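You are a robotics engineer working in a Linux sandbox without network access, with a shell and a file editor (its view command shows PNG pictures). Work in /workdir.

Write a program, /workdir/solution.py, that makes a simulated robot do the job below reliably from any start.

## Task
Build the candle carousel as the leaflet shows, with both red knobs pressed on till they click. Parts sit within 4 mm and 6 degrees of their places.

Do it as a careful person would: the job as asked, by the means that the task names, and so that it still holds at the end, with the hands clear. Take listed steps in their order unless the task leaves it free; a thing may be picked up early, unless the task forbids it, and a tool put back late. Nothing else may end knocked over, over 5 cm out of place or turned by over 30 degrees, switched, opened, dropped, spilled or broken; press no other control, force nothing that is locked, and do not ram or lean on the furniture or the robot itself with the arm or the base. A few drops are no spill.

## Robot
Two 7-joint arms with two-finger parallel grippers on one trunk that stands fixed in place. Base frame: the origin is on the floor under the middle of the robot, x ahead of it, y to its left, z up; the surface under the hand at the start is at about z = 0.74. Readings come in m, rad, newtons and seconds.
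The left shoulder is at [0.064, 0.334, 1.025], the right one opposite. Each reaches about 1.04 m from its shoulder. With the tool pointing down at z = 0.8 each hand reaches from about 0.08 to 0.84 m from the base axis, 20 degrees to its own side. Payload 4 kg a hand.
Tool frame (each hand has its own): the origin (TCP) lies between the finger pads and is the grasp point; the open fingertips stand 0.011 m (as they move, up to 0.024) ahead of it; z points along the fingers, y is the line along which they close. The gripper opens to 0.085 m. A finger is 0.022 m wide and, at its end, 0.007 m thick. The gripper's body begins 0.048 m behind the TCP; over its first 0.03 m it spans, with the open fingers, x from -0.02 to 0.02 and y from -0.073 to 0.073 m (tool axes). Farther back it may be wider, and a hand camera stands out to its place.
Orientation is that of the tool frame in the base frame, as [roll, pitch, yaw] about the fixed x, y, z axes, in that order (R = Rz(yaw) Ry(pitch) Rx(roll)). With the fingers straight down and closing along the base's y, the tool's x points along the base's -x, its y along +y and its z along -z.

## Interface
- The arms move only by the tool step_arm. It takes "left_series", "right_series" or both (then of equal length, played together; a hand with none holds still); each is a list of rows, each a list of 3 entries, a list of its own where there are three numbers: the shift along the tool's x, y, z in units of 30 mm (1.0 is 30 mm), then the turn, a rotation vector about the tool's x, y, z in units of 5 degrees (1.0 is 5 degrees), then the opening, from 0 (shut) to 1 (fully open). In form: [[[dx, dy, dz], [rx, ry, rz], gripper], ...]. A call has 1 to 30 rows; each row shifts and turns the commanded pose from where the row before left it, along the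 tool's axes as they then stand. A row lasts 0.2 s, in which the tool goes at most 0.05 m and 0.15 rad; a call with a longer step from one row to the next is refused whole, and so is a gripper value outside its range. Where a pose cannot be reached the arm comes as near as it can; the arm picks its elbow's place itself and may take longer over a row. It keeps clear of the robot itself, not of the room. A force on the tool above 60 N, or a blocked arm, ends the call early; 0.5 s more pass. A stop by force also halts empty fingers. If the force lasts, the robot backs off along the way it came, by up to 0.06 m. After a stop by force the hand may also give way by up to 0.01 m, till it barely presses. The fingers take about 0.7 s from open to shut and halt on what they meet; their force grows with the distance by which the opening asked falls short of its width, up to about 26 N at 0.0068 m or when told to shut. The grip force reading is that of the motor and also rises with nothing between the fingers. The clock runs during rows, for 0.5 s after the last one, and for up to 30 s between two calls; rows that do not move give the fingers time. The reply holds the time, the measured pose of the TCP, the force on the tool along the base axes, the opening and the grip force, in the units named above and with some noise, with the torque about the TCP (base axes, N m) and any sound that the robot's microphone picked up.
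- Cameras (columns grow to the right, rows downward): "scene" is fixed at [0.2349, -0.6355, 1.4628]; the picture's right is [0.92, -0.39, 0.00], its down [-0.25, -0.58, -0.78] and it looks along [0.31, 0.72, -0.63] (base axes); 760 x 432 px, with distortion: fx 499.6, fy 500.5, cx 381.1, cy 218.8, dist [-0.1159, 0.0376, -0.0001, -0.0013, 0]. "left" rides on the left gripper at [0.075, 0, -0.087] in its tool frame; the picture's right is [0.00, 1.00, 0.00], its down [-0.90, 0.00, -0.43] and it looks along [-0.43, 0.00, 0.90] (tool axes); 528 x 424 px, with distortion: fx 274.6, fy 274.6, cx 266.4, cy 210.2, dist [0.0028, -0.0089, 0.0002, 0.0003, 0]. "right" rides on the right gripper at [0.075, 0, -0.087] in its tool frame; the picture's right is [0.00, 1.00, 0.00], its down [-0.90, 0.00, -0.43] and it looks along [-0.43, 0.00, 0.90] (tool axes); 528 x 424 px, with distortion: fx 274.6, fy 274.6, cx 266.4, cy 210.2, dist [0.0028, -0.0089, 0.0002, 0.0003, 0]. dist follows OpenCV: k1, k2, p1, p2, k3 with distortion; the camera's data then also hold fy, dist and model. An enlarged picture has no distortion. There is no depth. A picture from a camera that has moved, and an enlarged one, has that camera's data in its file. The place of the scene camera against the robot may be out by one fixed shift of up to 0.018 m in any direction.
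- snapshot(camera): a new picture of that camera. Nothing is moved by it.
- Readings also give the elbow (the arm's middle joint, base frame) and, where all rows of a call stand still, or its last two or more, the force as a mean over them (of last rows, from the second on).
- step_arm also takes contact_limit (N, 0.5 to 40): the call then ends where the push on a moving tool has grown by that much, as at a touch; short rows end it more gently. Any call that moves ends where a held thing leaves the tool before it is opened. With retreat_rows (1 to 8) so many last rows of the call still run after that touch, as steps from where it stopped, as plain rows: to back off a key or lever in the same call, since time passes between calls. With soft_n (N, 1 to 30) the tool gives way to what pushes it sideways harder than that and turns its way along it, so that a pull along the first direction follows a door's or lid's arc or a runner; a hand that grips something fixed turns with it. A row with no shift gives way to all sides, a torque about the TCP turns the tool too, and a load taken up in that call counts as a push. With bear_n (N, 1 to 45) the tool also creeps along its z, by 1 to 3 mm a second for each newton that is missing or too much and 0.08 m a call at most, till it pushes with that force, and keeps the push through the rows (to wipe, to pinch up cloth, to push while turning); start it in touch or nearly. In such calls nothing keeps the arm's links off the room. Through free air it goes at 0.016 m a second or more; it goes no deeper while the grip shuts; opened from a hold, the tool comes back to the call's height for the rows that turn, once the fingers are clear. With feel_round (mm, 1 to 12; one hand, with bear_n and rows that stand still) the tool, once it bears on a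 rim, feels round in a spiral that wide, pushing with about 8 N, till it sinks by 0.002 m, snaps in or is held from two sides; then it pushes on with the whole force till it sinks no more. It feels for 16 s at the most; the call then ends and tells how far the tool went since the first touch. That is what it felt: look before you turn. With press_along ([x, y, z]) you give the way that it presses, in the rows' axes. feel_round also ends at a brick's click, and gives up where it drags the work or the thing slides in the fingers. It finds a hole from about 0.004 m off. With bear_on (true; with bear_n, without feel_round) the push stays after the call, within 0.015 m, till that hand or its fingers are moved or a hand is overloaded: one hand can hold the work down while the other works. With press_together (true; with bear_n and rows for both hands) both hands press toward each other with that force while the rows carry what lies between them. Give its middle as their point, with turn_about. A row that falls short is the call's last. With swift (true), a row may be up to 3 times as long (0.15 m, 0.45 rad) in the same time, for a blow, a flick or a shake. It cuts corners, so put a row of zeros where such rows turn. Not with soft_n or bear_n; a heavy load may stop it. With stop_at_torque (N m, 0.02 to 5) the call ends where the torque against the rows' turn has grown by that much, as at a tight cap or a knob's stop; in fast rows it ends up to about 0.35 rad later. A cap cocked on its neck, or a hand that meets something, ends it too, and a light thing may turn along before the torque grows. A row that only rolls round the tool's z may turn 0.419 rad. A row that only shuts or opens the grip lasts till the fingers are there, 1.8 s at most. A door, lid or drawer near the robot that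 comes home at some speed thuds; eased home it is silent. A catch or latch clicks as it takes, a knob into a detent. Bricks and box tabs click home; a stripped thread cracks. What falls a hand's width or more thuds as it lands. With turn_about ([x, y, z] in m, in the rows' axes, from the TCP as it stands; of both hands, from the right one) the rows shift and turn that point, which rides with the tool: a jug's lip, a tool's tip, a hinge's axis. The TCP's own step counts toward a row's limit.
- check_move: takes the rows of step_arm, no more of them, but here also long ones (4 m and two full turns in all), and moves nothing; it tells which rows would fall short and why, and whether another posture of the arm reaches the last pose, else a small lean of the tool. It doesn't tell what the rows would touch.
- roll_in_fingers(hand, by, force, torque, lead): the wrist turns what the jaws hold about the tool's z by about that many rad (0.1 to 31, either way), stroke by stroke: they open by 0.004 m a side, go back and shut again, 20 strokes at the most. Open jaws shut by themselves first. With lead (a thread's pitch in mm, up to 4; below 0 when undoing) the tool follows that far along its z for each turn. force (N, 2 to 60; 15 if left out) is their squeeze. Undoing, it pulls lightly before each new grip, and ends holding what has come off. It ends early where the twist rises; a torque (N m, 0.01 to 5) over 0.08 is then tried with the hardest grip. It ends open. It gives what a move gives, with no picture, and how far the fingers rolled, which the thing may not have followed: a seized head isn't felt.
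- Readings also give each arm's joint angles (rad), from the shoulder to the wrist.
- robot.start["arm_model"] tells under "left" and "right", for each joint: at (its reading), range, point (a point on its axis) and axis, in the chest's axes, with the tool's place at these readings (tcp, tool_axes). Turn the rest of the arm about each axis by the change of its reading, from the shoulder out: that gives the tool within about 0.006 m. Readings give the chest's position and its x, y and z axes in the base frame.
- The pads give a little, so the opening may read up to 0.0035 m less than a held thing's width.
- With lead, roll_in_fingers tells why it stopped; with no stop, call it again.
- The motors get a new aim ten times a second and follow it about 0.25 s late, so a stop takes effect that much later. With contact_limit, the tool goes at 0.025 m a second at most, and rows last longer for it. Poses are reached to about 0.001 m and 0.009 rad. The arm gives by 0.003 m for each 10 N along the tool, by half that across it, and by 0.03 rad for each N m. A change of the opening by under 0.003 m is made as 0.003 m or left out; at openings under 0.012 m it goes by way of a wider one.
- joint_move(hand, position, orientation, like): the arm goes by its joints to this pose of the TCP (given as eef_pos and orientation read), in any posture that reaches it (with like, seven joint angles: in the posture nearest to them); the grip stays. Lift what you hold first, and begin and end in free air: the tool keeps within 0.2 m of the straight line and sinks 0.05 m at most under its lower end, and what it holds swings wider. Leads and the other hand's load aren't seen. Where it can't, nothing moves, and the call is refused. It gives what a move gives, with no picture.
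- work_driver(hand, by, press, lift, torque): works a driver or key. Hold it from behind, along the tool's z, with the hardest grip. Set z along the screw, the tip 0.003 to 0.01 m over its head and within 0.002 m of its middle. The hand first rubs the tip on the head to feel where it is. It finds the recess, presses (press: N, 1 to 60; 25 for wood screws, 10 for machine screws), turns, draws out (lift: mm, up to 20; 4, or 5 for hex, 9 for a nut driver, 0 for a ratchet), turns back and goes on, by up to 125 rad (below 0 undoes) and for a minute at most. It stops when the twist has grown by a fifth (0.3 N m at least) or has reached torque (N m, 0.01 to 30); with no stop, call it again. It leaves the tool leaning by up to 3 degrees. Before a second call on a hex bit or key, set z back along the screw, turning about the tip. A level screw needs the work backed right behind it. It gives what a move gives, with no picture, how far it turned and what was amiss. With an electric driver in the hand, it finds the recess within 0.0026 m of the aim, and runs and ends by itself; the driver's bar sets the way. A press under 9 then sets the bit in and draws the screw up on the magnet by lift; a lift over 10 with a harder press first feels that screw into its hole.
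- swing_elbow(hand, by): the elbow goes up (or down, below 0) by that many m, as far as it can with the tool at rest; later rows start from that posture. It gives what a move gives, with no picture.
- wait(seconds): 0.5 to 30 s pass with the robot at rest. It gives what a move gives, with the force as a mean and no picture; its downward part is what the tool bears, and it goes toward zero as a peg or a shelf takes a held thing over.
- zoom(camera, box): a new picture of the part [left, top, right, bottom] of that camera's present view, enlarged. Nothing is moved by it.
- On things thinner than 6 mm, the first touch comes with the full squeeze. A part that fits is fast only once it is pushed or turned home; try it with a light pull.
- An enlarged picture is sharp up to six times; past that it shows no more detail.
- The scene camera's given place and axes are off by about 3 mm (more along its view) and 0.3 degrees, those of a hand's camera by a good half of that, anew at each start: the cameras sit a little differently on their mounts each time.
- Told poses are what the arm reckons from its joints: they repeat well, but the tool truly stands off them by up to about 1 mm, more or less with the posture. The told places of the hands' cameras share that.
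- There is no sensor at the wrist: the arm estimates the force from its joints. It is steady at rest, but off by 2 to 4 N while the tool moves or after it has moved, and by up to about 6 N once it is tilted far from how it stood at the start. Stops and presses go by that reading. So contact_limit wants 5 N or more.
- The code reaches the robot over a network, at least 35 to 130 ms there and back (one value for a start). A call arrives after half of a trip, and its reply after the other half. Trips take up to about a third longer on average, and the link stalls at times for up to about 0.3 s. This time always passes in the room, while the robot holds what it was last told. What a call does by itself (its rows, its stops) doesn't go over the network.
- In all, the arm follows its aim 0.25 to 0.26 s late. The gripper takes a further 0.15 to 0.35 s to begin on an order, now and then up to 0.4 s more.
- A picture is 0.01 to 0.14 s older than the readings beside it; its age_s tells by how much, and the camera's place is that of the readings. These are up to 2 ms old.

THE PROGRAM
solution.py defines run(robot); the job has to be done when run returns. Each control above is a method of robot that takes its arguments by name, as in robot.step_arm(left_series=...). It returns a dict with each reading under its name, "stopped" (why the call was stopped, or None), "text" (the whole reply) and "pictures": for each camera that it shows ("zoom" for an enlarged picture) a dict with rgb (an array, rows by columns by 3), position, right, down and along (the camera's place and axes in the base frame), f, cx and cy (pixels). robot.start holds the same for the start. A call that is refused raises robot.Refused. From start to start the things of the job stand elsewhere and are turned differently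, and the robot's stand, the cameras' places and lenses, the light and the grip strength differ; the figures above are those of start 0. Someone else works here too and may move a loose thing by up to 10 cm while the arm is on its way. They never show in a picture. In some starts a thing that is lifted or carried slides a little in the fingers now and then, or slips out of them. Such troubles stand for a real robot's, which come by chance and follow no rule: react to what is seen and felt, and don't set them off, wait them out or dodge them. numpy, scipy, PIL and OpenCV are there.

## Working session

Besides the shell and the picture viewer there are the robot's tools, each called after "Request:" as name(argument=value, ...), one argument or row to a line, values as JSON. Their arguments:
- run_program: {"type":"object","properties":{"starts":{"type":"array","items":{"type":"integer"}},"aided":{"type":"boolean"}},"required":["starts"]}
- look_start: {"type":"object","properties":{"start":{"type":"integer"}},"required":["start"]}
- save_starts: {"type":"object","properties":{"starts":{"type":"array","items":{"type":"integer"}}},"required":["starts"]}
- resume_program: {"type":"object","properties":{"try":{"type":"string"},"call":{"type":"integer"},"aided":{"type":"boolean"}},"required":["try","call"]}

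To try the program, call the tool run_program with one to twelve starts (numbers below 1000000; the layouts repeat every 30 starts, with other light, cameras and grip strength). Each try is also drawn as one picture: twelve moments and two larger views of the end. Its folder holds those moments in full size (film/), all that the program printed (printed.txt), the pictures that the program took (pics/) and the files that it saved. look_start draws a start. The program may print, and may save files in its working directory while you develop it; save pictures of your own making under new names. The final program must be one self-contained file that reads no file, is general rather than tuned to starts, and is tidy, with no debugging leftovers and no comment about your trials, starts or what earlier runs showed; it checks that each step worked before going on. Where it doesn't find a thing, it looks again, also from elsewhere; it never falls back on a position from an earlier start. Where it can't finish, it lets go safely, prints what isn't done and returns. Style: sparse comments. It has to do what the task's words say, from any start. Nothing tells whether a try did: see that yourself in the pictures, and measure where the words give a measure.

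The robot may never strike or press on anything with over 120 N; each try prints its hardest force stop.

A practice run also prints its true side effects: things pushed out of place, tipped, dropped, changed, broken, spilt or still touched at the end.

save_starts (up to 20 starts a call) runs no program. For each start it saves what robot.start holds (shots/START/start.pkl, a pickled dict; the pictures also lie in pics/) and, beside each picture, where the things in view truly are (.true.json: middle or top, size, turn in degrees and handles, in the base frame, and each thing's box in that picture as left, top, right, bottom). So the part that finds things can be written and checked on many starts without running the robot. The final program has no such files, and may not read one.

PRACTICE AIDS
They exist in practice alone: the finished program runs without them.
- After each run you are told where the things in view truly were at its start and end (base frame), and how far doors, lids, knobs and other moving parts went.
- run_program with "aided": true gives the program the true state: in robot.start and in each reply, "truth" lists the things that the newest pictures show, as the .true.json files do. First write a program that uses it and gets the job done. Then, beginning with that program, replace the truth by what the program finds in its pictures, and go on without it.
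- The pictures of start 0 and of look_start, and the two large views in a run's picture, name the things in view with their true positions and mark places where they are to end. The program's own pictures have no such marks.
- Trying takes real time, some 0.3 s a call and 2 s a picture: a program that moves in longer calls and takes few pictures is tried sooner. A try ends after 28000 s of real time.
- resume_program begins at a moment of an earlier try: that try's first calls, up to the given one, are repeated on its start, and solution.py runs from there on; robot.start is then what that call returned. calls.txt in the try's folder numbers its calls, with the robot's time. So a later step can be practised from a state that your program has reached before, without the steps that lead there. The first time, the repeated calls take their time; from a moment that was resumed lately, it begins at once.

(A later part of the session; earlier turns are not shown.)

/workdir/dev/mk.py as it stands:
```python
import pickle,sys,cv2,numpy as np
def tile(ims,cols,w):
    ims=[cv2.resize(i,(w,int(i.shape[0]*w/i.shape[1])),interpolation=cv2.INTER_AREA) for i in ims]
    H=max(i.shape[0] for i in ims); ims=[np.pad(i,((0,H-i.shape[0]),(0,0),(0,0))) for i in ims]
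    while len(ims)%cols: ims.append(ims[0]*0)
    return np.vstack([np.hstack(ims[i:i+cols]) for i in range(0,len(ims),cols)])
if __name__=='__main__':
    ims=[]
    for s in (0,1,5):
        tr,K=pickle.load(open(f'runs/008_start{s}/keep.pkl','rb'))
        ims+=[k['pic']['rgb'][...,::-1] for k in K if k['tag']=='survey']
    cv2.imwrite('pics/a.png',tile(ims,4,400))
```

```bash
cd /workdir && cat src/g_build.py
```

```text
# ---------------------------------------------------------------- the workplace

KIT = (FAN, BLOCK, TURNTABLE, PILLAR, PILLAR, BRIDGE, TEALIGHT, TEALIGHT, SNOWMAN, TREE, KNOB, KNOB)
BLOCK_HOLES = {TURNTABLE: (-0.06, 0.06), PILLAR: (-0.09, -0.03, 0.03, 0.09)}
TABLE_WIDTH, CRUISE = 1.2, 1.0


def surround(point, radius):
    return point + radius * np.vstack([np.eye(3), -np.eye(3)])


class Workplace:
    """Knows where the things are, keeps that up to date and moves the hands among them."""

    def __init__(self, robot):
        self.robot = robot
        self.arms = [Arm(robot, name) for name in SIDE]
        self.loose, self.built = [], []
        self.edge = 0.62

    @property
    def base(self):
        return self.built[0]

    def others(self, *things):
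        return [thing for thing in self.built + self.loose if thing not in things]

    def room(self, *without):
        return Room(self.others(*without), self.edge - 0.025)

    @staticmethod
    def parking(arm):
        return frame([0.43, 0.46 * SIDE[arm.name], 1.03], pointing(math.pi, 0))

    def ready(self):
        """Brings the elbows up and the hands to their parking places."""
        for arm in self.arms:
            high = frame([max(arm.pose[0, 3], 0.48), arm.pose[1, 3], 1.04], arm.pose[:3, :3])
            arm.glide([high] + [arm.rolled(high, -arm.joints[6] * share) for share in (0.25, 0.5)])
            arm.raise_elbow()
            arm.glide(arm.sweep(arm.commanded, self.parking(arm)))

    def park(self, arm):
        if max(gap(arm.commanded, self.parking(arm))) > 0.03:
            self.drive(arm, self.parking(arm))

    def drive(self, arm, goal, part=None):
        load = None if part is None else apply(inverse(arm.pose), part.points[::3])
        for leg in self.room(part).route(arm, goal, CRUISE if part is None else arm.commanded[2, 3], load):
            if len(leg) > 1 or max(gap(arm.commanded, leg[0])) > MM:
                arm.move(leg, step=0.04 if part is None else 0.03)
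        if max(gap(arm.pose, goal) / np.array([0.006, 0.05])) > 1:
            raise Trouble(f"the {arm.name} hand falls short of its place")

    def travel(self, arm, goal, part=None):
        self.park(self.arms[1 - self.arms.index(arm)])
        self.drive(arm, goal, part)

    def overview(self, x=0.53, tilt=-10 * DEG, places=(0.42, 0.14)):
        views = []
        for arm in sorted(self.arms, key=lambda a: -gap(a.commanded, self.parking(a))[0]):
            arm.opening = FULL_OPENING
            for y in places:
                self.travel(arm, arm.within_reach(frame([x, y * SIDE[arm.name], 1.07], pointing(math.pi, tilt))))
                views.append(arm.picture())
        return views

    def read_table(self, views):
        """Takes the table's colour in each camera and finds its left edge, where the wall stands."""
        grid = np.mgrid[0.42:0.75:0.01, -0.33:0.9:0.005, TABLE:1].transpose(1, 2, 3, 0)[:, :, 0]
        inner = grid[grid[..., 1] < 0.55]
        for arm in self.arms:
            tones = [view.sample(view.logs, inner[view.sees(inner)]) for view in views if view.arm is arm]
            arm.table_colour = np.median(np.vstack(tones), axis=0)
        shown = sum(view.sample(view.clear, grid).sum(0) for view in views)
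        bare = sum(view.sample(view.clear * view.colours[..., BARE], grid).sum(0) for view in views)
        self.edge = max(0.6, grid[0, bare > 0.5 * shown + 1, 1].max(initial=0))

    def locate(self, shape, views, others, thorough):
        area = (0.385, LEAFLETS_X, self.edge - TABLE_WIDTH, self.edge)
        hints = [frame(apply(block.pose, [x, 0, BLOCK_TOP - SOCKET]))
                 for block in others if block.shape is BLOCK for x in BLOCK_HOLES.get(shape, ())]
        found = [search(shape, views, others, area, hints=hints)]
        if thorough and found[0][1] < 0.5:
            found.append(search(shape, views, others, area, fallen=True))
            if self.built:
                x, y = self.base.pose[:2, 3]
                found.append(search(shape, views, others, (x - 0.1, x + 0.1, y - 0.1, y + 0.1), True, TABLE + BASE_TOP))
        thing, sure = max(found, key=lambda f: f[1])
        return thing if sure > SURE else None

    def first_survey(self):
        views = self.overview()
        self.read_table(views)
        base = self.locate(BASE, views, [], False)
        if base is None:
            views += self.overview(0.6, 0.0, (0.3, 0.0))
            base = self.locate(BASE, views, [], False)
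        if base is None:
            raise Trouble("the base is not seen")
        self.built = [base]
        self.loose = []
        for arm in self.arms[::-1]:
            base.pose = calibrate(arm, self.circle(arm), base)
        self.loose = [Thing(shape, frame([0, 0, -1])) for shape in KIT]
        self.survey(views)

    def circle(self, arm):
        """Pictures of the base from all round."""
        middle, views = self.base.at(BASE_TOP), []
        ahead = heading(middle - arm.shoulder)
        for azimuth, tilt, distance in ((180, -25, 0.33), (100, 5, 0.29), (40, 25, 0.34), (0, 10, 0.36), (-40, 25, 0.34), (-100, 5, 0.29)):
            T = arm.viewpoint(middle, distance, ahead + SIDE[arm.name] * azimuth * DEG, tilt * DEG)
            T = arm.within_reach(shifted(T, max(0, CRUISE - T[2, 3]) * UP))
            try:
                self.travel(arm, T)
            except Trouble:
                continue
            views.append(arm.picture(self.base.points))
        return views

    def survey(self, views=None):
        """Looks over the whole table and finds again whatever has moved."""
        views = views or self.overview()
        if self.track(views, self.loose) < 0.4:
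            base = self.locate(BASE, views, [], False)
            if base is None:
                raise Lost("the base is not seen")
            self.shift(self.built, base.pose @ inverse(self.base.pose))
            self.track(views, [])
        missing = []
        for thing in self.loose:
            found, sure = verify(thing, views, self.others(thing))
            thing.pose = found.pose
            if sure < SURE:
                missing.append(thing)
        for further in (None, (0.6, 0.0, (0.3, 0.0)), (0.45, -30 * DEG, (0.5, 0.25))):
            if further and any(thing.shape is not BLOCK for thing in missing):
                views += self.overview(*further)
            for thing in list(missing):
                found = self.locate(thing.shape, views, self.others(*missing), len(missing) < 4 or further)
                if found:
                    thing.pose = found.pose
                    missing.remove(thing)
        for thing in missing:
            thing.pose = frame([0, 0, -1])

    @staticmethod
    def shift(things, D):
        for thing in things:
            thing.pose = D @ thing.pose

    def track(self, views, others):
        """Fits all that is built to the views; returns the share of its outline that they bear out."""
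        self.shift(self.built, frame((TABLE - self.base.pose[2, 3]) * UP))
        D, support = fit(self.built, views, (3, 3, 1, 0.001, 0.001, 2), others=others, spread=2.5 * MM)
        if support > 0.4:
            self.shift(self.built, D)
        return support

    def look_down(self, thing, point, height):
        """A picture of a thing from straight above one of its points."""
        room, options = self.room(), []
        for arm in self.arms:
            for R in (pointing(azimuth, tilt * DEG) for azimuth in AZIMUTHS[::2] for tilt in (-25, -10, 5)):
                T = frame(point + height * UP - R @ CAMERA_MOUNT[:3, 3], R)
                effort, roll = strain(arm, T)
                if effort < math.inf:
                    options.append((effort + room.crowding(arm, T, FULL_OPENING) + 0.05 * abs(roll - arm.joints[6])
                                    + gap(arm.commanded, T)[0], arm, T))
        cost, arm, T = min(options, key=lambda option: option[0], default=(math.inf, None, None))
        if cost == math.inf:
            raise Trouble(f"the {thing.shape.name} cannot be seen from above")
        arm.opening = FULL_OPENING
        self.travel(arm, T)
        return self.confirm(arm, thing)

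    def confirm(self, arm, thing, **options):
        """Checks in a close picture that a thing is where it was thought to be, and corrects its pose."""
        view = arm.picture(np.vstack([thing.points, surround(thing.at(thing.shape.middle), 0.035)]))
        found, sure = verify(thing, [view], self.others(thing), **options)
        if sure < SURE:
            raise Lost(f"the {thing.shape.name} is not where it was expected")
        thing.pose = found.pose
        return view


# ---------------------------------------------------------------- handling

TOUCH = 7
MISSES = np.array([[0, 0], [0, 0], [1.5, 0], [-1.5, 0], [0, 1.5], [0, -1.5]]) * MM


class Handler(Workplace):
    """Picks parts up and seats them."""

    def above(self, part, T):
        """A grasping pose drawn back till the fingers are clear of the part."""
        return backed(T, part.points[:, 2].max() - T[2, 3] + 0.042)

    def grasp(self, arm, part, hold):
        grip, expected = GRIPS[part.shape], part.pose
        arm.opening = grip.opening
        self.travel(arm, self.above(part, part.pose @ hold))
        if part in self.loose:
            self.confirm(arm, part)
        T = part.pose @ hold
        if gap(T, expected @ hold)[0] > 5 * MM and self.room(part).crowding(arm, T, grip.opening) == math.inf:
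            raise Trouble(f"the {part.shape.name} has moved")
        arm.move([self.above(part, T)])
        if arm.creep(backed(T, 6 * MM), TOUCH, 5 * MM) or arm.creep(T, TOUCH):
            if gap(arm.pose, T)[0] > 3 * MM:
                self.let_go(arm, part)
                raise Lost(f"something is in the way of the fingers at the {part.shape.name}")
            arm.move([backed(arm.pose, 1.2 * MM)])
        arm.jaws(0.0)
        if not -4.5 * MM < arm.width - grip.width < 3 * MM or arm.width < 3 * MM:
            self.let_go(arm, part)
            raise Lost(f"the fingers missed the {part.shape.name}")
        contact = apply(inverse(arm.pose), part.at(grip.height))
        part.pose = shifted(part.pose, -contact[1] * arm.pose[:3, 1])
        arm.held, arm.hold = part, inverse(arm.pose) @ part.pose

    def let_go(self, arm, part):
        arm.held = None
        arm.jaws(GRIPS[part.shape].opening)
        arm.glide([backed(arm.commanded, 0.012)], step=0.01, rest=0)
        arm.glide([self.above(part, arm.commanded)], step=0.02)

    def measure(self, arm, carrier, seat):
        """Finds in one picture how the held part sits in the fingers and where its seat is."""
        part = arm.held
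        view = arm.picture(np.vstack([part.points, surround(seat[:3, 3], 0.045)]))
        others = self.others(part)
        pads = frame(apply(arm.pose, [0, 0, fingertip(arm.width) - 8 * MM]), arm.pose[:3, :3])
        best = part, 0.0
        for slide, tip in [(0, 0)] + [(s, t) for s in (0, 5, 10) for t in (0, 6, -6, 12, -12)][1:]:
            found = part.moved(motion(pads, np.array([0, 0, 0, 0, tip * DEG, 0])))
            found.pose = shifted(found.pose, -slide * MM * UP)
            for spread in (3 * MM, MM):
                D, support = fit([found], [view], (1.5, 0.7, 1.5, 0.5, 2, 1.5), pads, others, spread)
                found = found.moved(D)
            if support > best[1] + 0.05:
                best = found, support
            if best[1] > 0.65:
                break
        if best[1] > 0.35:
            part.pose = best[0].pose
            arm.hold = inverse(arm.pose) @ part.pose
        if carrier in self.built and self.track([view], self.loose) < 0.4:
            raise Lost("the carousel is not where it was")
        if carrier.shape is TURNTABLE:
            riders = self.riders()
            self.shift(riders, fit(riders, [view], (0.5, 0.5, 0.7, 0.3, 0.3, 4), others=self.others(*riders))[0])

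    def riders(self):
        """The turntable and what stands on it."""
        return [thing for thing in self.built if thing.shape in (TURNTABLE, SNOWMAN, TREE)]

    def lower(self, arm, carrier, local, entry):
        """Brings the held part over its seat on the carrier and lowers it in."""
        part = arm.held
        grip = GRIPS[part.shape]

        def aim(height):
            return shifted(carrier.pose @ local @ inverse(arm.hold), height * UP)
        self.travel(arm, aim(entry + 0.022), part)
        self.measure(arm, carrier, carrier.pose @ local)
        for miss in MISSES:
            if strain(arm, aim(0))[0] == math.inf or min(self.room(part).clearance(arm, aim(2 * MM), arm.width)) < -MM:
                raise Trouble(f"the {part.shape.name} has slid too far in the fingers")
            arm.move([aim(entry + 7 * MM)], step=0.02)
            self.measure(arm, carrier, carrier.pose @ local)
            forward = unit(arm.pose[:3, 0] * [1, 1, 0])
            aside = miss[0] * forward + miss[1] * np.cross(UP, forward)
            arm.move([shifted(aim(entry + 3 * MM), aside)])
            arm.creep(shifted(aim(grip.drop), aside), TOUCH, 1.5 * MM)
            short = arm.pose[2, 3] - aim(grip.drop)[2, 3]
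            if short < max(2.5 * MM, 0.3 * min(entry, 0.013)) or (part.shape in (KNOB, FAN) and short < 0.6 * entry):
                return
            arm.move([shifted(arm.commanded, (entry + 4 * MM - short) * UP)], step=0.01)
        raise Trouble(f"the {part.shape.name} does not go into its place")

    def press(self, arm):
        """Pushes straight down, harder and harder, till there is a click."""
        start, unloaded = arm.commanded, arm.force[2]
        for depth in np.arange(1, 16) * 2 * MM:
            stopped = arm.play(path_through([arm.commanded, shifted(start, -depth * UP)], MM, 1), free=False)
            if arm.clicked or stopped or abs(arm.force[2] - unloaded) > 46:
                break
        clicked = arm.clicked
        arm.play(path_through([arm.commanded, arm.pose], 2 * MM, 1), free=False)
        return clicked

    def carry(self, part, move, carrier, local, entry):
        arm, origin = move.arm, part.pose
        self.grasp(arm, part, move.hold)
        try:
            arm.move([backed(arm.commanded, 0.015)], step=0.01, rest=0)
            arm.move([shifted(arm.commanded, 0.02 * UP)], step=0.02)
            self.lower(arm, carrier, local, entry)
        except Trouble:
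            if arm.held:
                self.put_back(arm, origin)
            raise
        if part.shape is KNOB and carrier in self.built:
            self.press(arm)
        part.pose = carrier.pose @ local
        self.let_go(arm, part)

    def put_back(self, arm, origin):
        part, T = arm.held, origin @ inverse(arm.hold)
        self.travel(arm, backed(T, 0.03), part)
        arm.creep(T, TOUCH)
        self.let_go(arm, part)


# ---------------------------------------------------------------- the build

FLOOR = Thing(Shape("table", 0), np.eye(4))
TRIES = 6


class Builder(Handler):
    def build(self):
        self.ready()
        self.persist(self.first_survey)
        foot, shoulder = BASE_TOP - SOCKET, BASE_TOP - SOCKET + SHOULDER
        self.fit_all(TURNTABLE, [(0, 0, foot)])
        self.persist(self.read_pockets)
        for shape, side in ((SNOWMAN, -1), (TREE, 1)):
            self.persist(self.fit_figure, self.parts(shape)[0], side)
        self.persist(self.spin, 0.0)
        self.fit_all(TEALIGHT, [(side * RING_X, RING_Y, BASE_TOP) for side in (-1, 1)])
        self.fit_all(PILLAR, [(side * POST_X, 0, foot) for side in (-1, 1)])
        self.fit_all(BRIDGE, [(0, 0, shoulder)])
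        self.fit_all(KNOB, [(side * POST_X, 0, shoulder + BRIDGE_TOP) for side in (-1, 1)])
        self.fit_all(FAN, [(0, 0, foot + SPINDLE_TOP - HUB_DEPTH)])

    def persist(self, step, *arguments):
        """Tries a step several times, looking over the table again where something was lost."""
        self.tried = []
        lost = False
        for remaining in reversed(range(TRIES)):
            try:
                if lost:
                    self.survey()
                return step(*arguments)
            except Trouble as trouble:
                print(f"{trouble}{'; trying again' if remaining else ''}")
                if not remaining or any(arm.held for arm in self.arms):
                    raise
                lost = isinstance(trouble, Lost) and bool(self.loose)

    def parts(self, shape):
        return [thing for thing in self.loose if thing.shape is shape]

    def fit_all(self, shape, places):
        """Pairs like parts with their places from right to left, and does the longer carry first."""
        places = sorted(places, key=lambda p: apply(self.base.pose, p)[1])
        pairs = zip(sorted(self.parts(shape), key=lambda part: part.pose[1, 3]), places)
        for part, place in sorted(pairs, key=lambda pair: -norm(apply(self.base.pose, pair[1]) - pair[0].pose[:3, 3])):
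            self.persist(self.fit_part, part, frame(place))

    def choose(self, part, goals, extra=lambda goal: 0.0, ignore=()):
        """A single grasp that takes a part to one of the goals; where there is none, the part is first moved into the open."""
        if part.pose[2, 3] < 0:
            raise Lost(f"the {part.shape.name} is not seen")

        def cost(arm, hold, goal):
            return extra(goal) + sum(arm is move.arm and gap(hold, move.hold)[1] < 0.5 for move in self.tried)
        room = self.room(part, *ignore)
        move = plan(self.arms, part, goals, room, extra=cost)
        if move is None or (part.shape is SNOWMAN and part.pose[2, 2] < 0.9):
            self.relay(part, goals, room)
            return None
        self.tried.append(move)
        return move

    def relay(self, part, goals, room):
        if part.shape not in (TURNTABLE, PILLAR):
            spots = np.mgrid[0.47:0.66:0.02, self.edge - TABLE_WIDTH + 0.12:self.edge - 0.12:0.02, TABLE:1].reshape(3, -1).T
            space = cKDTree(room.points[:, :2]).query(spots[:, :2])[0] - np.ptp(part.shape.skin[:, 0]) / 2
            merit = np.minimum(space, 0.08) - 0.08 * np.linalg.norm(spots - part.pose[:3, 3], axis=1) - (space < 0.02)
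            for _ in range(8):
                spot, best = spots[merit.argmax()], merit.max()
                merit[np.linalg.norm(spots - spot, axis=1) < 0.07] = -1
                stands = [frame(spot, rot_z(a - math.pi / 2)) for a in GRIPS[part.shape].spins]
                move = best > -0.5 and plan(self.arms, part, stands, self.room(part))
                if move and plan(self.arms, Thing(part.shape, stands[move.goal]), goals, room):
                    self.carry(part, move, FLOOR, stands[move.goal], 0.0)
                    self.confirm(move.arm, part)
                    return
        raise Lost(f"there is no way to take hold of the {part.shape.name}")

    def seat(self, part, move, carrier, local):
        """Carries a part to its place and checks that it sits there."""
        self.carry(part, move, carrier, local, GRIPS[part.shape].entry)
        self.confirm(move.arm, part, spread=3 * MM, give=(2, 2, 2, 2, 2, 4))
        goal, middle = carrier.pose @ local, part.shape.middle
        if norm(part.at(middle) - apply(goal, middle * UP)) > 3 * MM or angle(part.pose[:3, 2], UP) > 5 * DEG:
            raise Trouble(f"the {part.shape.name} does not sit right")
        part.pose = goal
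        self.loose.remove(part)
        self.built.append(part)

    def fit_part(self, part, place):
        places, move = [place @ frame(R=rot_z(a)) for a in GRIPS[part.shape].spins], None
        for _ in range(2):
            move = move or self.choose(part, [self.base.pose @ T for T in places])
        if move is None:
            raise Trouble(f"the {part.shape.name} is out of reach")
        self.seat(part, move, self.base, places[move.goal])

    def read_pockets(self):
        turntable = self.riders()[0]
        view = self.look_down(turntable, turntable.at(DISC_TOP) - [0.03, 0, 0], 0.33)
        others = self.others(turntable)
        found = with_spin(turntable, [view], others, math.pi, 6 * DEG)
        found, _ = settle(found, [view], others, give=(1, 1, 1, 0.3, 0.3, 6))
        turntable.pose = frame(self.base.at(BASE_TOP - SOCKET), rot_z(heading(found.pose[:3, 0])))

    def fit_figure(self, part, side):
        """Turns the figure's pocket toward a hand, which has to lean to keep off the spindle, and sets the figure in."""
        turntable, move = self.riders()[0], None
        places = [frame([0, side * POCKET_Y, DISC_TOP - POCKET_DEPTH], rot_z(a)) for a in GRIPS[part.shape].spins]
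        turns = AZIMUTHS if len(places) == 1 else AZIMUTHS[::2]
        options = [(turn, place) for turn in turns for place in places]
        for _ in range(2):
            if move is None:
                if part.shape is SNOWMAN and part.pose[2, 2] > 0.9:
                    view = self.look_down(part, part.at(NOSE), 0.2)
                    part.pose = with_nose(part, view, self.others(part)).pose
                goals = [turntable.pose @ frame(R=rot_z(turn)) @ place for turn, place in options]
                move = self.choose(part, goals, lambda goal: 0.15 * (options[goal][0] != 0), self.riders()[1:])
        if move is None:
            raise Trouble(f"the {part.shape.name} is out of reach")
        turn, place = options[move.goal]
        self.spin(heading(turntable.pose[:3, 0]) + turn - heading(self.base.pose[:3, 0]))
        self.seat(part, move, turntable, place)

    def spin(self, yaw):
        """Turns the turntable by its spindle till it stands at an angle to the base."""
        riders = self.riders()
        turntable = riders[0]
        for _ in range(3):
            goal = self.base.pose @ frame((BASE_TOP - SOCKET) * UP, rot_z(yaw))
            if gap(turntable.pose, goal)[1] < 2 * DEG:
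                return
            ways = [hold for hold in holds(turntable) if hold[2, 2] < -0.999]
            move = plan(self.arms, turntable, [goal], self.room(turntable), ways)
            if move is None:
                raise Trouble("the spindle is out of reach")
            arm, before = move.arm, turntable.pose
            self.grasp(arm, turntable, move.hold)
            arm.held = None
            arm.move(arm.sweep(arm.commanded, frame(arm.commanded[:3, 3], (goal @ move.hold)[:3, :3])), turn=0.1)
            turntable.pose = before
            self.shift(riders, goal @ inverse(before))
            self.let_go(arm, turntable)
            view = arm.picture(surround(turntable.at(DISC_TOP), 0.07))
            D, support = fit(riders, [view], (1, 1, 1, 0.001, 0.001, 8), others=self.others(*riders), spread=3 * MM)
            if support < 0.4:
                raise Lost("the turntable is not as expected")
            self.shift(riders, turned(np.eye(4), rot_z(heading(D[:3, 0])), turntable.at(0)))
        raise Trouble("the turntable does not stay turned")

    def withdraw(self):
        for arm in self.arms:
            self.park(arm)


def run(robot):
    builder = Builder(robot)
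    try:
        builder.build()
    except (Trouble, robot.Refused) as trouble:
        print("Not finished:", trouble)
    builder.withdraw()
```

```bash
cd /workdir && cat dev/hooks.py dev/kv.py dev/o10.py; ls runs | tail -30; ls dev
```

```text
# ======== development hooks
import builtins, pickle, time, traceback
_log = open("log.txt", "w")
np.set_printoptions(precision=1, suppress=True, linewidth=220)
G = dict(clock=0.0, truth=[], calls=0, B=None, text="")
KEEP = []
NAMES = {'carousel base': BASE, 'carousel turntable': TURNTABLE, 'turned fir tree': TREE, 'turned snowman': SNOWMAN, 'carousel pillar': PILLAR,
         'carousel bridge': BRIDGE, 'carousel fan': FAN, 'carousel tealight': TEALIGHT, 'ball knob': KNOB, 'spindle block': BLOCK}
def log(*a): builtins.print("%6.1f #%d" % (G["clock"], G["calls"]), *a, file=_log, flush=True)
def print(*a): log("PRINT", *a); builtins.print(*a)
class Spy:
    def __init__(s, r): s.r = r; s.start = r.start; s.Refused = r.Refused
    def __getattr__(s, n):
        f = getattr(s.r, n)
        def call(**k):
            rep = f(**k); G["calls"] += 1; G["clock"] = rep.get("clock", G["clock"]); G["rep"] = rep
            if n == "zoom": G["truth"] = rep.get("truth") or []
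            extra = [l for l in rep["text"].split("\n") if not l.startswith(("clock", "left_", "right_", "chest")) and "joints allow" not in l] if n != "zoom" else []
            if rep.get("stopped") or any(l.strip() for l in extra): log("   reply", n, rep.get("stopped"), "|", " / ".join(extra)[:400])
            return rep
        return call
def vs_truth(t):
    mid = t.at(t.shape.edges[:, 2].max() / 2)
    c = [x for x in G["truth"] if NAMES.get(x["name"]) is t.shape]
    if not c: return ""
    x = min(c, key=lambda x: norm(mid - x["centre"]))
    return "truth d%s tilt %.1f/%d yaw %.0f/%.0f" % ((mid - x["centre"]) * 1000, angle(t.pose[:3, 2], UP) / DEG, x["tilt"], heading(t.pose[:3, 0]) / DEG, x["yaw"])
_picture = Arm.picture
def picture(self, points=None):
    v = _picture(self, points); B = G["B"]
    v.k = dict(pic=dict(rgb=cv2.imencode(".png", v.rgb)[1], f=v.f, centre=v.centre, told=v.told), hand=self.name, pose=self.pose, width=self.width, n=G["calls"],
               clock=G["clock"], truth=G["truth"], tag=sys._getframe(1).f_code.co_name, arm=self)
    KEEP.append(v.k); G["view"] = v; note(v)
    return v
def note(v):
    B = G["B"]; a = v.arm
    v.k.update(cal=(a.camera_error, a.offset, a.table_colour), held=a.held and (B.built + B.loose).index(a.held),
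               nbuilt=len(B.built), things=[(t.shape.name, t.pose) for t in B.built + B.loose])
import sys
Arm.picture = picture
def wrapm(cls, name, after=None, before=None):
    f = getattr(cls, name)
    def g(self, *a, **k):
        st = before(self, *a, **k) if before else None
        try: r = f(self, *a, **k)
        except Trouble as e:
            log("   !", name, e, (G.get("sure"), G["sups"]) if name in ("confirm", "measure") else ""); raise
        if after: after(self, r, st, *a, **k)
        return r
    setattr(cls, name, g)
_fit = fit
def fit(*a, **k):
    D, s = _fit(*a, **k); G.setdefault("sups", []).append(round(s, 2)); return D, s
_verify = verify
def verify(*a, **k):
    t, s = _verify(*a, **k); G["sure"] = s; return t, s
_plan = plan
def plan(arms, part, *a, **k):
    t0 = time.process_time(); m = _plan(arms, part, *a, **k)
    log("plan", part.shape.name, m and "%s tilt %.0f cost %.2f goal %d" % (m.arm.name, math.asin(-m.hold[2, 0]) / DEG, m.cost, m.goal), "cpu %.1f" % (time.process_time() - t0))
    return m
def b_confirm(s, arm, thing, **k): G["sups"] = []; return thing.pose
def a_confirm(s, r, st, arm, thing, **k):
    note(r); m = thing.shape.middle * UP
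    log("  confirm", thing.shape.name, "sure %.2f" % G["sure"], G["sups"], "moved", (thing.at(thing.shape.middle) - apply(st, m)) * 1000, "%.1f deg" % (gap(st, thing.pose)[1] / DEG), vs_truth(thing))
wrapm(Workplace, "confirm", a_confirm, b_confirm)
def b_measure(s, arm, carrier, seat): G["sups"] = []; return arm.hold, carrier.pose
def a_measure(s, r, st, arm, carrier, seat):
    note(G["view"]); p = arm.held; h = GRIPS[p.shape].height * UP
    seat = carrier.pose @ inverse(st[1]) @ seat
    log("  measure", p.shape.name, G["sups"], "in hand", (apply(arm.hold, h) - apply(st[0], h)) * 1000, rotvec(arm.hold[:3, :3] @ st[0][:3, :3].T) / DEG,
        "carrier", (carrier.pose - st[1])[:3, 3] * 1000, "%.1f" % (wrap(heading(carrier.pose[:3, 0]) - heading(st[1][:3, 0])) / DEG),
        "off seat", (p.pose - seat)[:3, 3] * 1000, vs_truth(p), "| carrier", vs_truth(carrier) if carrier is not FLOOR else "")
wrapm(Handler, "measure", a_measure, b_measure)
def a_survey(s, r, st, *a):
    for t in s.built + s.loose: log("  survey", t.shape.name, t.pose[:3, 3] * 1000, "tilt %.0f" % (angle(t.pose[:3, 2], UP) / DEG))
    log("  edge", s.edge)
wrapm(Workplace, "survey", a_survey)
def a_cal(s, r, st):
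    for a in s.arms: log("  cal", a.name, a.camera_error[:3, 3] * 1000, rotvec(a.camera_error[:3, :3]) * 1000, a.offset * 1000)
wrapm(Workplace, "first_survey", a_cal)
wrapm(Arm, "creep", lambda s, r, st, T, *a, **k: log("  creep", r, "off", (s.pose - T)[:3, 3] * 1000, "dF", s.force - st), lambda s, *a, **k: s.force)
wrapm(Arm, "jaws", lambda s, r, st, o: log("  jaws %.1f -> %.1f" % (o * 1000, s.width * 1000), "dF", s.force - st), lambda s, *a, **k: s.force)
wrapm(Handler, "press", lambda s, r, st, arm: log("  press", r, (arm.pose - st)[:3, 3] * 1000, arm.force), lambda s, arm: arm.pose)
wrapm(Workplace, "drive", lambda s, r, st, arm, goal, part=None: log("  drive", arm.name, goal[:3, 3] * 1000, "err", (arm.pose - goal)[:3, 3] * 1000, "%.1f deg" % (gap(arm.pose, goal)[1] / DEG), "dq7 %.2f" % (arm.joints[6] - arm.slack(goal)[1])) if VERBOSE else None)
wrapm(Builder, "seat", lambda s, r, st, part, *a: log("SEATED", part.shape.name))
wrapm(Builder, "spin", lambda s, r, st, yaw: log("SPUN %.0f" % (yaw / DEG), vs_truth(s.riders()[0])))
_with_nose = with_nose
def with_nose(*a):
    t = _with_nose(*a); log("  nose", vs_truth(t)); return t
_init = Workplace.__init__
def init(self, robot): _init(self, robot); G["B"] = self
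Workplace.__init__ = init
VERBOSE = False
_run = run
def run(robot):
    try: _run(Spy(robot))
    except Exception: log(traceback.format_exc()); builtins.print("CRASH", traceback.format_exc()[-300:])
    for k in KEEP:
        a = k.pop("arm")
        if k["tag"] in ("overview", "circle"): k["cal"] = (a.camera_error, a.offset, a.table_colour)
    pickle.dump(KEEP, open("keep.pkl", "wb"))
    log("END cpu %.0f" % time.process_time())
import pickle,sys,glob,time
exec(''.join(open(f).read() for f in sorted(glob.glob('/workdir/src/[a-g]_*.py'))))
from mk import tile
np.set_printoptions(precision=2,suppress=True,linewidth=200)
SH={s.name:s for s in (BASE,TURNTABLE,BRIDGE,TREE,SNOWMAN,TEALIGHT,PILLAR,KNOB,FAN,BLOCK)}
NAMES={'carousel base':BASE,'carousel turntable':TURNTABLE,'turned fir tree':TREE,'turned snowman':SNOWMAN,'carousel pillar':PILLAR,'carousel bridge':BRIDGE,'carousel fan':FAN,'carousel tealight':TEALIGHT,'ball knob':KNOB,'spindle block':BLOCK}
class FA: pass
def view_of(k):
    a=FA(); a.name=k['hand']; a.pose=k['pose']; a.width=k['width']; a.camera_error,a.offset,a.table_colour=k['cal']
    p=k['pic']; T=p['told']
    v=View(dict(rgb=cv2.imdecode(p['rgb'],1),f=p['f'],cx=p['centre'][0],cy=p['centre'][1],right=T[:3,0],down=T[:3,1],along=T[:3,2],position=T[:3,3]),a)
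    v.k=k; v.n=k['n']; v.tag=k['tag']; v.things=[Thing(SH[n],P) for n,P in k['things']]
    v.held=v.things[k['held']] if k['held'] is not None else None; v.built=v.things[:k['nbuilt']]
    return v
def keep(run): return pickle.load(open(f'/workdir/runs/{run}/keep.pkl','rb'))
def views(run,ns=None,tags=None): return [view_of(k) for k in keep(run) if (ns is None or k['n'] in ns) and (tags is None or k['tag'] in tags)]
def draw(v,things=None,others=(),sc=1,text=True):
    things=v.things if things is None else things
    im=cv2.resize(v.rgb[...,::-1],None,fx=sc,fy=sc,interpolation=cv2.INTER_CUBIC).copy()
    for t in things:
        P,n=v.edges_of([t],[o for o in [*things,*others] if o is not t])
        if len(P)==0: continue
        off,m=v.match(P,n,0.2*MM); uv,size=v.project(P)
        for (x,y),o,mm,z in zip(uv,off,m,size):
            ok=mm>0.25 and abs(o)<max(0.45*MM,1.2*z)
            cv2.circle(im,(int(((x+0.5)*sc-0.5)*16),int(((y+0.5)*sc-0.5)*16)),14,(0,255,0) if ok else (255,0,255),-1,cv2.LINE_AA,4)
    if text: cv2.putText(im,f'{v.n} {v.tag} {v.arm.name[0]}',(8,24),0,0.8,(0,255,255),2)
    return im
PAL=np.array([[0,0,255],[0,255,0],[0,140,200],[255,255,255],[255,0,200],[0,0,0],[255,255,0],[90,40,0]])
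def classes(v): return np.clip(v.colours@PAL,0,255).astype(np.uint8)
def show(ims,cols=3,w=640,name='a'): cv2.imwrite(f'/workdir/pics/{name}.png',tile(ims,min(cols,len(ims)),w))
if __name__=='__main__':
    ims=[]
    for a in sys.argv[1:]:
        if a.startswith('-'): continue
        run,ns=a.split(':')
        if ns=='': print([(k['n'],k['tag']) for k in keep(run)]); continue
        for v in views(run,set(map(int,ns.split(',')))):
            ims.append(draw(v,[] if '-raw' in sys.argv else None,sc=2))
            if '-c' in sys.argv: ims.append(classes(v))
    if ims: show(ims,2 if len(ims)<=4 else 3,900 if len(ims)<=4 else 640)
import kv
from kv import *
from off import loadcal, NAMES as _
import off
def old(d,tag):
    tr,K=pickle.load(open(d+'/keep.pkl','rb')); _,_,arms,B=loadcal(d); V=[]
    A={}
    for h,a in arms.items():
        A[h]=FA(); A[h].name=h; A[h].camera_error=a.camera_error; A[h].offset=a.offset
    for k in K:
        if k['tag']==tag:
            a=A[k['hand']]; a.pose=k['pose']; a.width=k['width']; v=View(k['pic'],a); v.n=0; v.tag=tag; V.append(v)
    return tr,V,list(A.values())
def report(W,V,tr,name):
    t0=time.time(); W.read_table(V); out=[]; W.built=[]; W.loose=[]
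    for shape in (BASE,)+KIT:
        S=[]; _v=kv.verify
        def verify(*a,**k):
            r=_v(*a,**k); S.append(r); return r
        kv.verify=verify
        t=W.locate(shape,V,W.others(),False); kv.verify=_v
        c=[x for x in tr if NAMES.get(x['name']) is shape]
        err=lambda t: min([norm((t.at(shape.edges[:,2].max()/2)-x['centre'])[:2]) for x in c],default=0)
        false=max([s for f,s in S if err(f)>0.008],default=0)
        if t is None: out.append(f'{shape.name} NONE!!! {max([s for f,s in S],default=0):.2f}'); continue
        W.loose.append(t)
        out.append(f'{shape.name[:4]} {max(s for f,s in S):.2f}/{false:.2f} {err(t)*1000:.0f}'+('!!!' if err(t)>0.006 else ''))
    print(name,round(W.edge,3),' | '.join(out),round(time.time()-t0,1),flush=True)
if __name__=='__main__':
  for a in sys.argv[1:]:
    W=Workplace.__new__(Workplace)
    if ':' in a:
        run,ns=a.split(':'); V=views(run,set(map(int,ns.split(',')))); tr=[t for v in V for t in v.k['truth']]
        arms={v.arm.name:v.arm for v in V}
        for v in V: v.arm=arms[v.arm.name]
        W.arms=list(arms.values()); report(W,V,tr,a[:11])
    else:
        for d in sorted(glob.glob('/workdir/runs/009_start'+a)):
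            tr,V,W.arms=old(d,'tile'); report(W,V,tr,d[-7:])
  show([draw(v,W.others(),sc=2) for v in V]+[classes(v) for v in V],4,480)
002_start0
003_start2
004_start3
005_start3
006_start3
007_start3
008_start0
008_start1
008_start5
009_start10
009_start13
009_start14
009_start16
009_start19
009_start2
009_start3
009_start4
009_start6
009_start7
009_start8
009_start9
010_start3
010_start4
hooks.py
k0.py
k1.py
kv.py
lib0.py
log.py
m1.py
mk.py
o1.py
o10.py
o11.py
o2.py
o3.py
o4.py
o5.py
o6.py
o7.py
o8.py
o9.py
off.py
p1.py
p2.py
pfit.py
q1.py
rect.py
s1.py
s2.py
s3.py
t1.py
t2.py
t3.py
t4.py
t5.py
t6.py
```

View /workdir/start0/pics/000_scene.png

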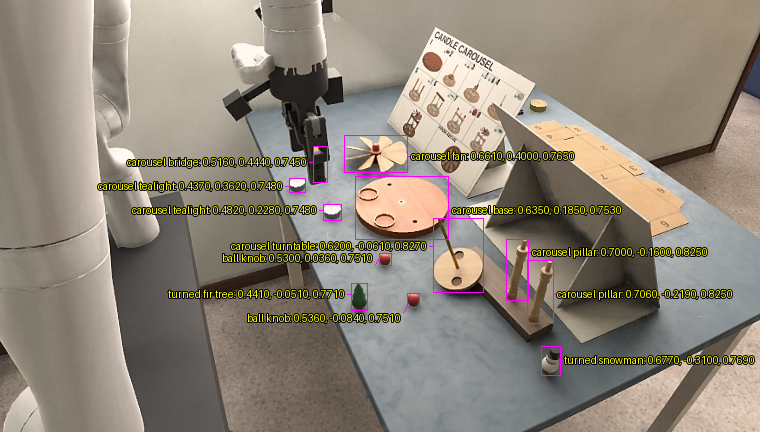

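```bash
cd /workdir && cat runs/010_start3/log.txt | head -70; ls runs/010_start3 runs/010_start4; cat runs/010_start4/log.txt | sed -n 20,80p | cut -c1-220
```

```text
   3.3 #1    reply step_arm None | left joints allow a turn about the tool's z of: [2.443, -4.887]
   4.9 #2    reply swing_elbow None | left hand out of reach, approached as far as the arm can: row 1
   9.1 #3    reply step_arm None | left joints allow a turn about the tool's z of: [2.793, -4.538]
  12.6 #4    reply step_arm None | right joints allow a turn about the tool's z of: [4.712, -2.443]
  13.4 #5    reply swing_elbow None | right hand out of reach, approached as far as the arm can: row 1
  17.6 #6    reply step_arm None | right joints allow a turn about the tool's z of: [3.491, -2.793]
  19.3 #7    reply step_arm None | right joints allow a turn about the tool's z of: [3.491, -3.84]
  20.3 #8    reply step_arm None | right joints allow a turn about the tool's z of: [3.491, -3.84]
  20.3 #8   drive right [ 530. -420. 1070.] err [-1.  -0.4  0. ] 0.4 deg dq7 -0.00
  23.1 #10    reply step_arm None | right joints allow a turn about the tool's z of: [2.793, -4.189]
  24.0 #11    reply step_arm None | right joints allow a turn about the tool's z of: [2.793, -4.189]
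  24.0 #11   drive right [ 530. -140. 1070.] err [-0.4  0.   0.1] 0.2 deg dq7 -0.04
  27.0 #13    reply step_arm None | right joints allow a turn about the tool's z of: [4.538, -2.793]
  27.9 #14    reply step_arm None | right joints allow a turn about the tool's z of: [4.538, -2.793]
  27.9 #14   drive right [ 430. -460. 1030.] err [ 0.3  0.3 -0.4] 0.3 deg dq7 0.03
  29.7 #15    reply step_arm None | left joints allow a turn about the tool's z of: [2.967, -4.189]
  30.6 #16    reply step_arm None | left joints allow a turn about the tool's z of: [2.967, -4.189]
  30.6 #16   drive left [ 530.  420. 1070.] err [-0.5  0.1 -0.4] 0.3 deg dq7 0.12
  33.4 #18    reply step_arm None | left joints allow a turn about the tool's z of: [3.665, -3.491]
  33.4 #18   drive left [ 530.  140. 1070.] err [ 0.1 -0.4  0. ] 0.2 deg dq7 0.08
  37.5 #20    reply step_arm None | left joints allow a turn about the tool's z of: [2.793, -4.538]
  38.4 #21    reply step_arm None | left joints allow a turn about the tool's z of: [2.793, -4.538]
  38.4 #21   drive left [ 430.  460. 1030.] err [-0.2  0.  -1. ] 0.3 deg dq7 0.12
  42.6 #22    reply step_arm None | right joints allow a turn about the tool's z of: [3.491, -3.665]
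  43.5 #23    reply step_arm None | right joints allow a turn about the tool's z of: [3.491, -3.665]
  43.5 #23   drive right [ 601.3   86.3 1000. ] err [ 1.  -0.9  0. ] 0.3 deg dq7 -0.10
  47.1 #25    reply step_arm None | right joints allow a turn about the tool's z of: [4.363, -1.92]
  48.1 #26    reply step_arm None | right joints allow a turn about the tool's z of: [4.363, -1.92]
  48.1 #26   drive right [ 538.8  110.3 1000. ] err [ 0.5 -0.2 -1. ] 0.2 deg dq7 -0.08
  51.1 #28    reply step_arm None | right joints allow a turn about the tool's z of: [5.934, -1.571]
  52.1 #29    reply step_arm None | right joints allow a turn about the tool's z of: [5.934, -1.571]
  52.1 #29   drive right [ 466.6  110.4 1000. ] err [ 0.5 -0.2 -0.4] 0.2 deg dq7 -0.20
  52.1 #30    ! drive the right hand finds no free way
  58.7 #31    reply step_arm None | right joints allow a turn about the tool's z of: [2.443, -4.887]
  61.7 #32    reply step_arm None | right joints allow a turn about the tool's z of: [1.396, -5.934]
  62.6 #33    reply step_arm None | right joints allow a turn about the tool's z of: [1.396, -5.934]
  62.6 #33   drive right [ 590.   -50.1 1000. ] err [ 0.6 -0.1  0.1] 0.3 deg dq7 0.11
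  65.6 #35    reply step_arm None | right joints allow a turn about the tool's z of: [1.92, -4.363]
  65.6 #35   drive right [ 608.5   19.7 1000. ] err [-0.5  0.3 -0.7] 0.3 deg dq7 0.05
  69.8 #37    reply step_arm None | right joints allow a turn about the tool's z of: [4.538, -2.793]
  70.7 #38    reply step_arm None | right joints allow a turn about the tool's z of: [4.538, -2.793]
  70.7 #38   drive right [ 430. -460. 1030.] err [ 0.3 -0.6 -0.1] 0.2 deg dq7 0.04
  73.8 #39    reply step_arm None | left joints allow a turn about the tool's z of: [3.84, -3.84]
  74.8 #40    reply step_arm None | left joints allow a turn about the tool's z of: [3.84, -3.84]
  74.8 #40   drive left [ 597.5  114.3 1000. ] err [ 0.4 -0.1 -0.1] 0.4 deg dq7 0.10
  78.4 #42    reply step_arm None | left joints allow a turn about the tool's z of: [1.92, -4.538]
  79.3 #43    reply step_arm None | left joints allow a turn about the tool's z of: [1.92, -4.538]
  79.3 #43   drive left [ 610.6   40.3 1000. ] err [0.4 0.6 0.2] 0.3 deg dq7 -0.02
  82.3 #45    reply step_arm None | left joints allow a turn about the tool's z of: [1.571, -6.109]
  83.2 #46    reply step_arm None | left joints allow a turn about the tool's z of: [1.571, -6.109]
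  83.2 #46   drive left [ 474.3   54.7 1000. ] err [-0.2  0.2 -0.4] 0.2 deg dq7 -0.07
  83.2 #47    ! drive the left hand finds no free way
  89.9 #48    reply step_arm None | left joints allow a turn about the tool's z of: [5.061, -2.967]
  92.8 #49    reply step_arm None | left joints allow a turn about the tool's z of: [6.109, -1.745]
  93.8 #50    reply step_arm None | left joints allow a turn about the tool's z of: [6.109, -1.745]
  93.8 #50   drive left [ 549.7  242.6 1000. ] err [0.1 0.3 0.6] 0.4 deg dq7 0.20
  96.8 #52    reply step_arm None | left joints allow a turn about the tool's z of: [4.538, -2.094]
  97.7 #53    reply step_arm None | left joints allow a turn about the tool's z of: [4.538, -2.094]
  97.7 #53   drive left [ 658.1  158.7 1000. ] err [-0.3 -0.3  0.1] 0.2 deg dq7 0.13
 114.6 #55    reply step_arm None | left joints allow a turn about the tool's z of: [3.316, -3.491]
 115.5 #56    reply step_arm None | left joints allow a turn about the tool's z of: [3.316, -3.491]
 115.5 #56   drive left [ 600.  300. 1070.] err [ 0.8  0.1 -0.1] 0.2 deg dq7 0.10
 118.3 #58    reply step_arm None | left joints allow a turn about the tool's z of: [3.665, -2.618]
 119.3 #59    reply step_arm None | left joints allow a turn about the tool's z of: [3.665, -2.618]
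 119.3 #59   drive left [ 600.    0. 1070.] err [-0.5  0.1  0.1] 0.3 deg dq7 0.05
 123.1 #61    reply step_arm None | left joints allow a turn about the tool's z of: [2.793, -4.538]
 124.0 #62    reply step_arm None | left joints allow a turn about the tool's z of: [2.793, -4.538]
 124.0 #62   drive left [ 430.  460. 1030.] err [0.5 0.4 0.6] 0.3 deg dq7 0.11
 126.4 #63    reply step_arm None | right joints allow a turn about the tool's z of: [3.316, -3.316]
 127.3 #64    reply step_arm None | right joints allow a turn about the tool's z of: [3.316, -3.316]
runs/010_start3:
calls.txt
film
film.png
keep.pkl
log.txt
pics
printed.txt
solution.py

runs/010_start4:
calls.txt
film
film.png
keep.pkl
log.txt
pics
printed.txt
solution.py
  36.1 #19    reply step_arm None | left joints allow a turn about the tool's z of: [2.618, -4.538]
  37.0 #20    reply step_arm None | left joints allow a turn about the tool's z of: [2.618, -4.538]
  37.0 #20   drive left [ 430.  460. 1030.] err [-0.2  0.1  0. ] 0.4 deg dq7 0.14
  41.0 #21    reply step_arm None | right joints allow a turn about the tool's z of: [3.665, -3.665]
  42.0 #22    reply step_arm None | right joints allow a turn about the tool's z of: [3.665, -3.665]
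  42.0 #22   drive right [ 597.4   64.2 1000. ] err [-0.8  0.3 -0.4] 0.3 deg dq7 -0.07
  45.6 #24    reply step_arm None | right joints allow a turn about the tool's z of: [4.363, -1.92]
  46.5 #25    reply step_arm None | right joints allow a turn about the tool's z of: [4.363, -1.92]
  46.5 #25   drive right [ 546.8   99.5 1000. ] err [-0.3 -0.3 -0.2] 0.2 deg dq7 -0.08
  49.5 #27    reply step_arm None | right joints allow a turn about the tool's z of: [5.934, -1.571]
  49.5 #27   drive right [ 463.3   91.4 1000. ] err [-0.6 -0.1  0.3] 0.2 deg dq7 -0.19
  49.5 #28    ! drive the right hand finds no free way
  56.2 #29    reply step_arm None | right joints allow a turn about the tool's z of: [2.618, -4.887]
  59.1 #30    reply step_arm None | right joints allow a turn about the tool's z of: [1.396, -5.934]
  60.1 #31    reply step_arm None | right joints allow a turn about the tool's z of: [1.396, -5.934]
  60.1 #31   drive right [ 583.   -71.9 1000. ] err [ 0.5 -0.2  0. ] 0.4 deg dq7 0.14
  63.1 #33    reply step_arm None | right joints allow a turn about the tool's z of: [1.92, -4.363]
  63.1 #33   drive right [ 615.9    5.4 1000. ] err [-0.3  0.4 -0.3] 0.2 deg dq7 0.06
  67.2 #35    reply step_arm None | right joints allow a turn about the tool's z of: [4.538, -2.793]
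  68.2 #36    reply step_arm None | right joints allow a turn about the tool's z of: [4.538, -2.793]
  68.2 #36   drive right [ 430. -460. 1030.] err [ 0.9 -0.2  0.4] 0.3 deg dq7 0.07
  71.6 #37    reply step_arm None | left joints allow a turn about the tool's z of: [3.84, -3.84]
  71.6 #37   drive left [ 594.4   92.7 1000. ] err [ 0.  -0.1  0. ] 0.3 deg dq7 0.14
  75.2 #39    reply step_arm None | left joints allow a turn about the tool's z of: [1.92, -4.538]
  76.1 #40    reply step_arm None | left joints allow a turn about the tool's z of: [1.92, -4.538]
  76.1 #40   drive left [ 604.9   18.3 1000. ] err [ 0.2  0.1 -0.2] 0.4 deg dq7 -0.01
  79.2 #42    reply step_arm None | left joints allow a turn about the tool's z of: [1.571, -6.109]
  80.1 #43    reply step_arm None | left joints allow a turn about the tool's z of: [1.571, -6.109]
  80.1 #43   drive left [ 469.1   37.6 1000. ] err [ 0.4  0.1 -0.3] 0.4 deg dq7 -0.05
  80.1 #44    ! drive the left hand finds no free way
  86.7 #45    reply step_arm None | left joints allow a turn about the tool's z of: [5.061, -2.967]
  89.7 #46    reply step_arm None | left joints allow a turn about the tool's z of: [6.109, -1.745]
  90.6 #47    reply step_arm None | left joints allow a turn about the tool's z of: [6.109, -1.745]
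  90.6 #47   drive left [ 551.3  222.6 1000. ] err [0.2 0.1 0.6] 0.3 deg dq7 0.22
  93.7 #49    reply step_arm None | left joints allow a turn about the tool's z of: [4.363, -2.094]
  93.7 #49   drive left [ 656.6  134.8 1000. ] err [-0.4 -0.  -0.3] 0.2 deg dq7 0.15
  93.7 #50   survey base [621.1  81.4 739.9] tilt 0
  93.7 #50   survey fan [660.4 422.  740. ] tilt 0
  93.7 #50   survey block [ 688.6 -225.8  740. ] tilt 0
  93.7 #50   survey turntable [ 474.3 -203.5  739.5] tilt 0
  93.7 #50   survey pillar [ 688.7 -315.7  749. ] tilt 0
  93.7 #50   survey pillar [ 688.7 -255.7  749. ] tilt 0
  93.7 #50   survey bridge [474.7 452.7 740. ] tilt 0
  93.7 #50   survey tealight [544.5 260.  740. ] tilt 0
  93.7 #50   survey tealight [453.1  36.  740. ] tilt 0
  93.7 #50   survey snowman [494.7 -88.5 740. ] tilt 0
  93.7 #50   survey tree [ 575.6 -365.7  740. ] tilt 0
  93.7 #50   survey knob [ 560.7 -224.6  740. ] tilt 0
  93.7 #50   survey knob [ 427.2 -296.3  740. ] tilt 0
  93.7 #50   edge 0.76
  93.7 #50   cal left [0.4 0.5 0.6] [-0.7  0.  -0.7] [ 1.1  0.  -0.8]
  93.7 #50   cal right [-0.8 -0.4 -1.2] [-2.1  0.3  0.3] [ 1.7 -0.9 -0. ]
  93.7 #50 plan turntable left tilt 15 cost 0.06 goal 15 cpu 0.1
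 108.8 #51    reply step_arm None | left joints allow a turn about the tool's z of: [5.061, -1.222]
 110.2 #52    reply step_arm None | left joints allow a turn about the tool's z of: [5.236, -1.396]
 110.2 #52   drive left [ 473.4 -204.7  965.5] err [-0.4  0.2 -0.2] 0.3 deg dq7 0.13
 110.2 #53    ! confirm the turntable is not where it was expected
 110.2 #53    ! seat the turntable is not where it was expected
 110.2 #53 PRINT the turntable is not where it was expected; trying again
 111.7 #54    reply step_arm None | left joints allow a turn about the tool's z of: [5.061, -1.222]
 116.1 #55    reply step_arm None | left joints allow a turn about the tool's z of: [2.793, -4.189]
```

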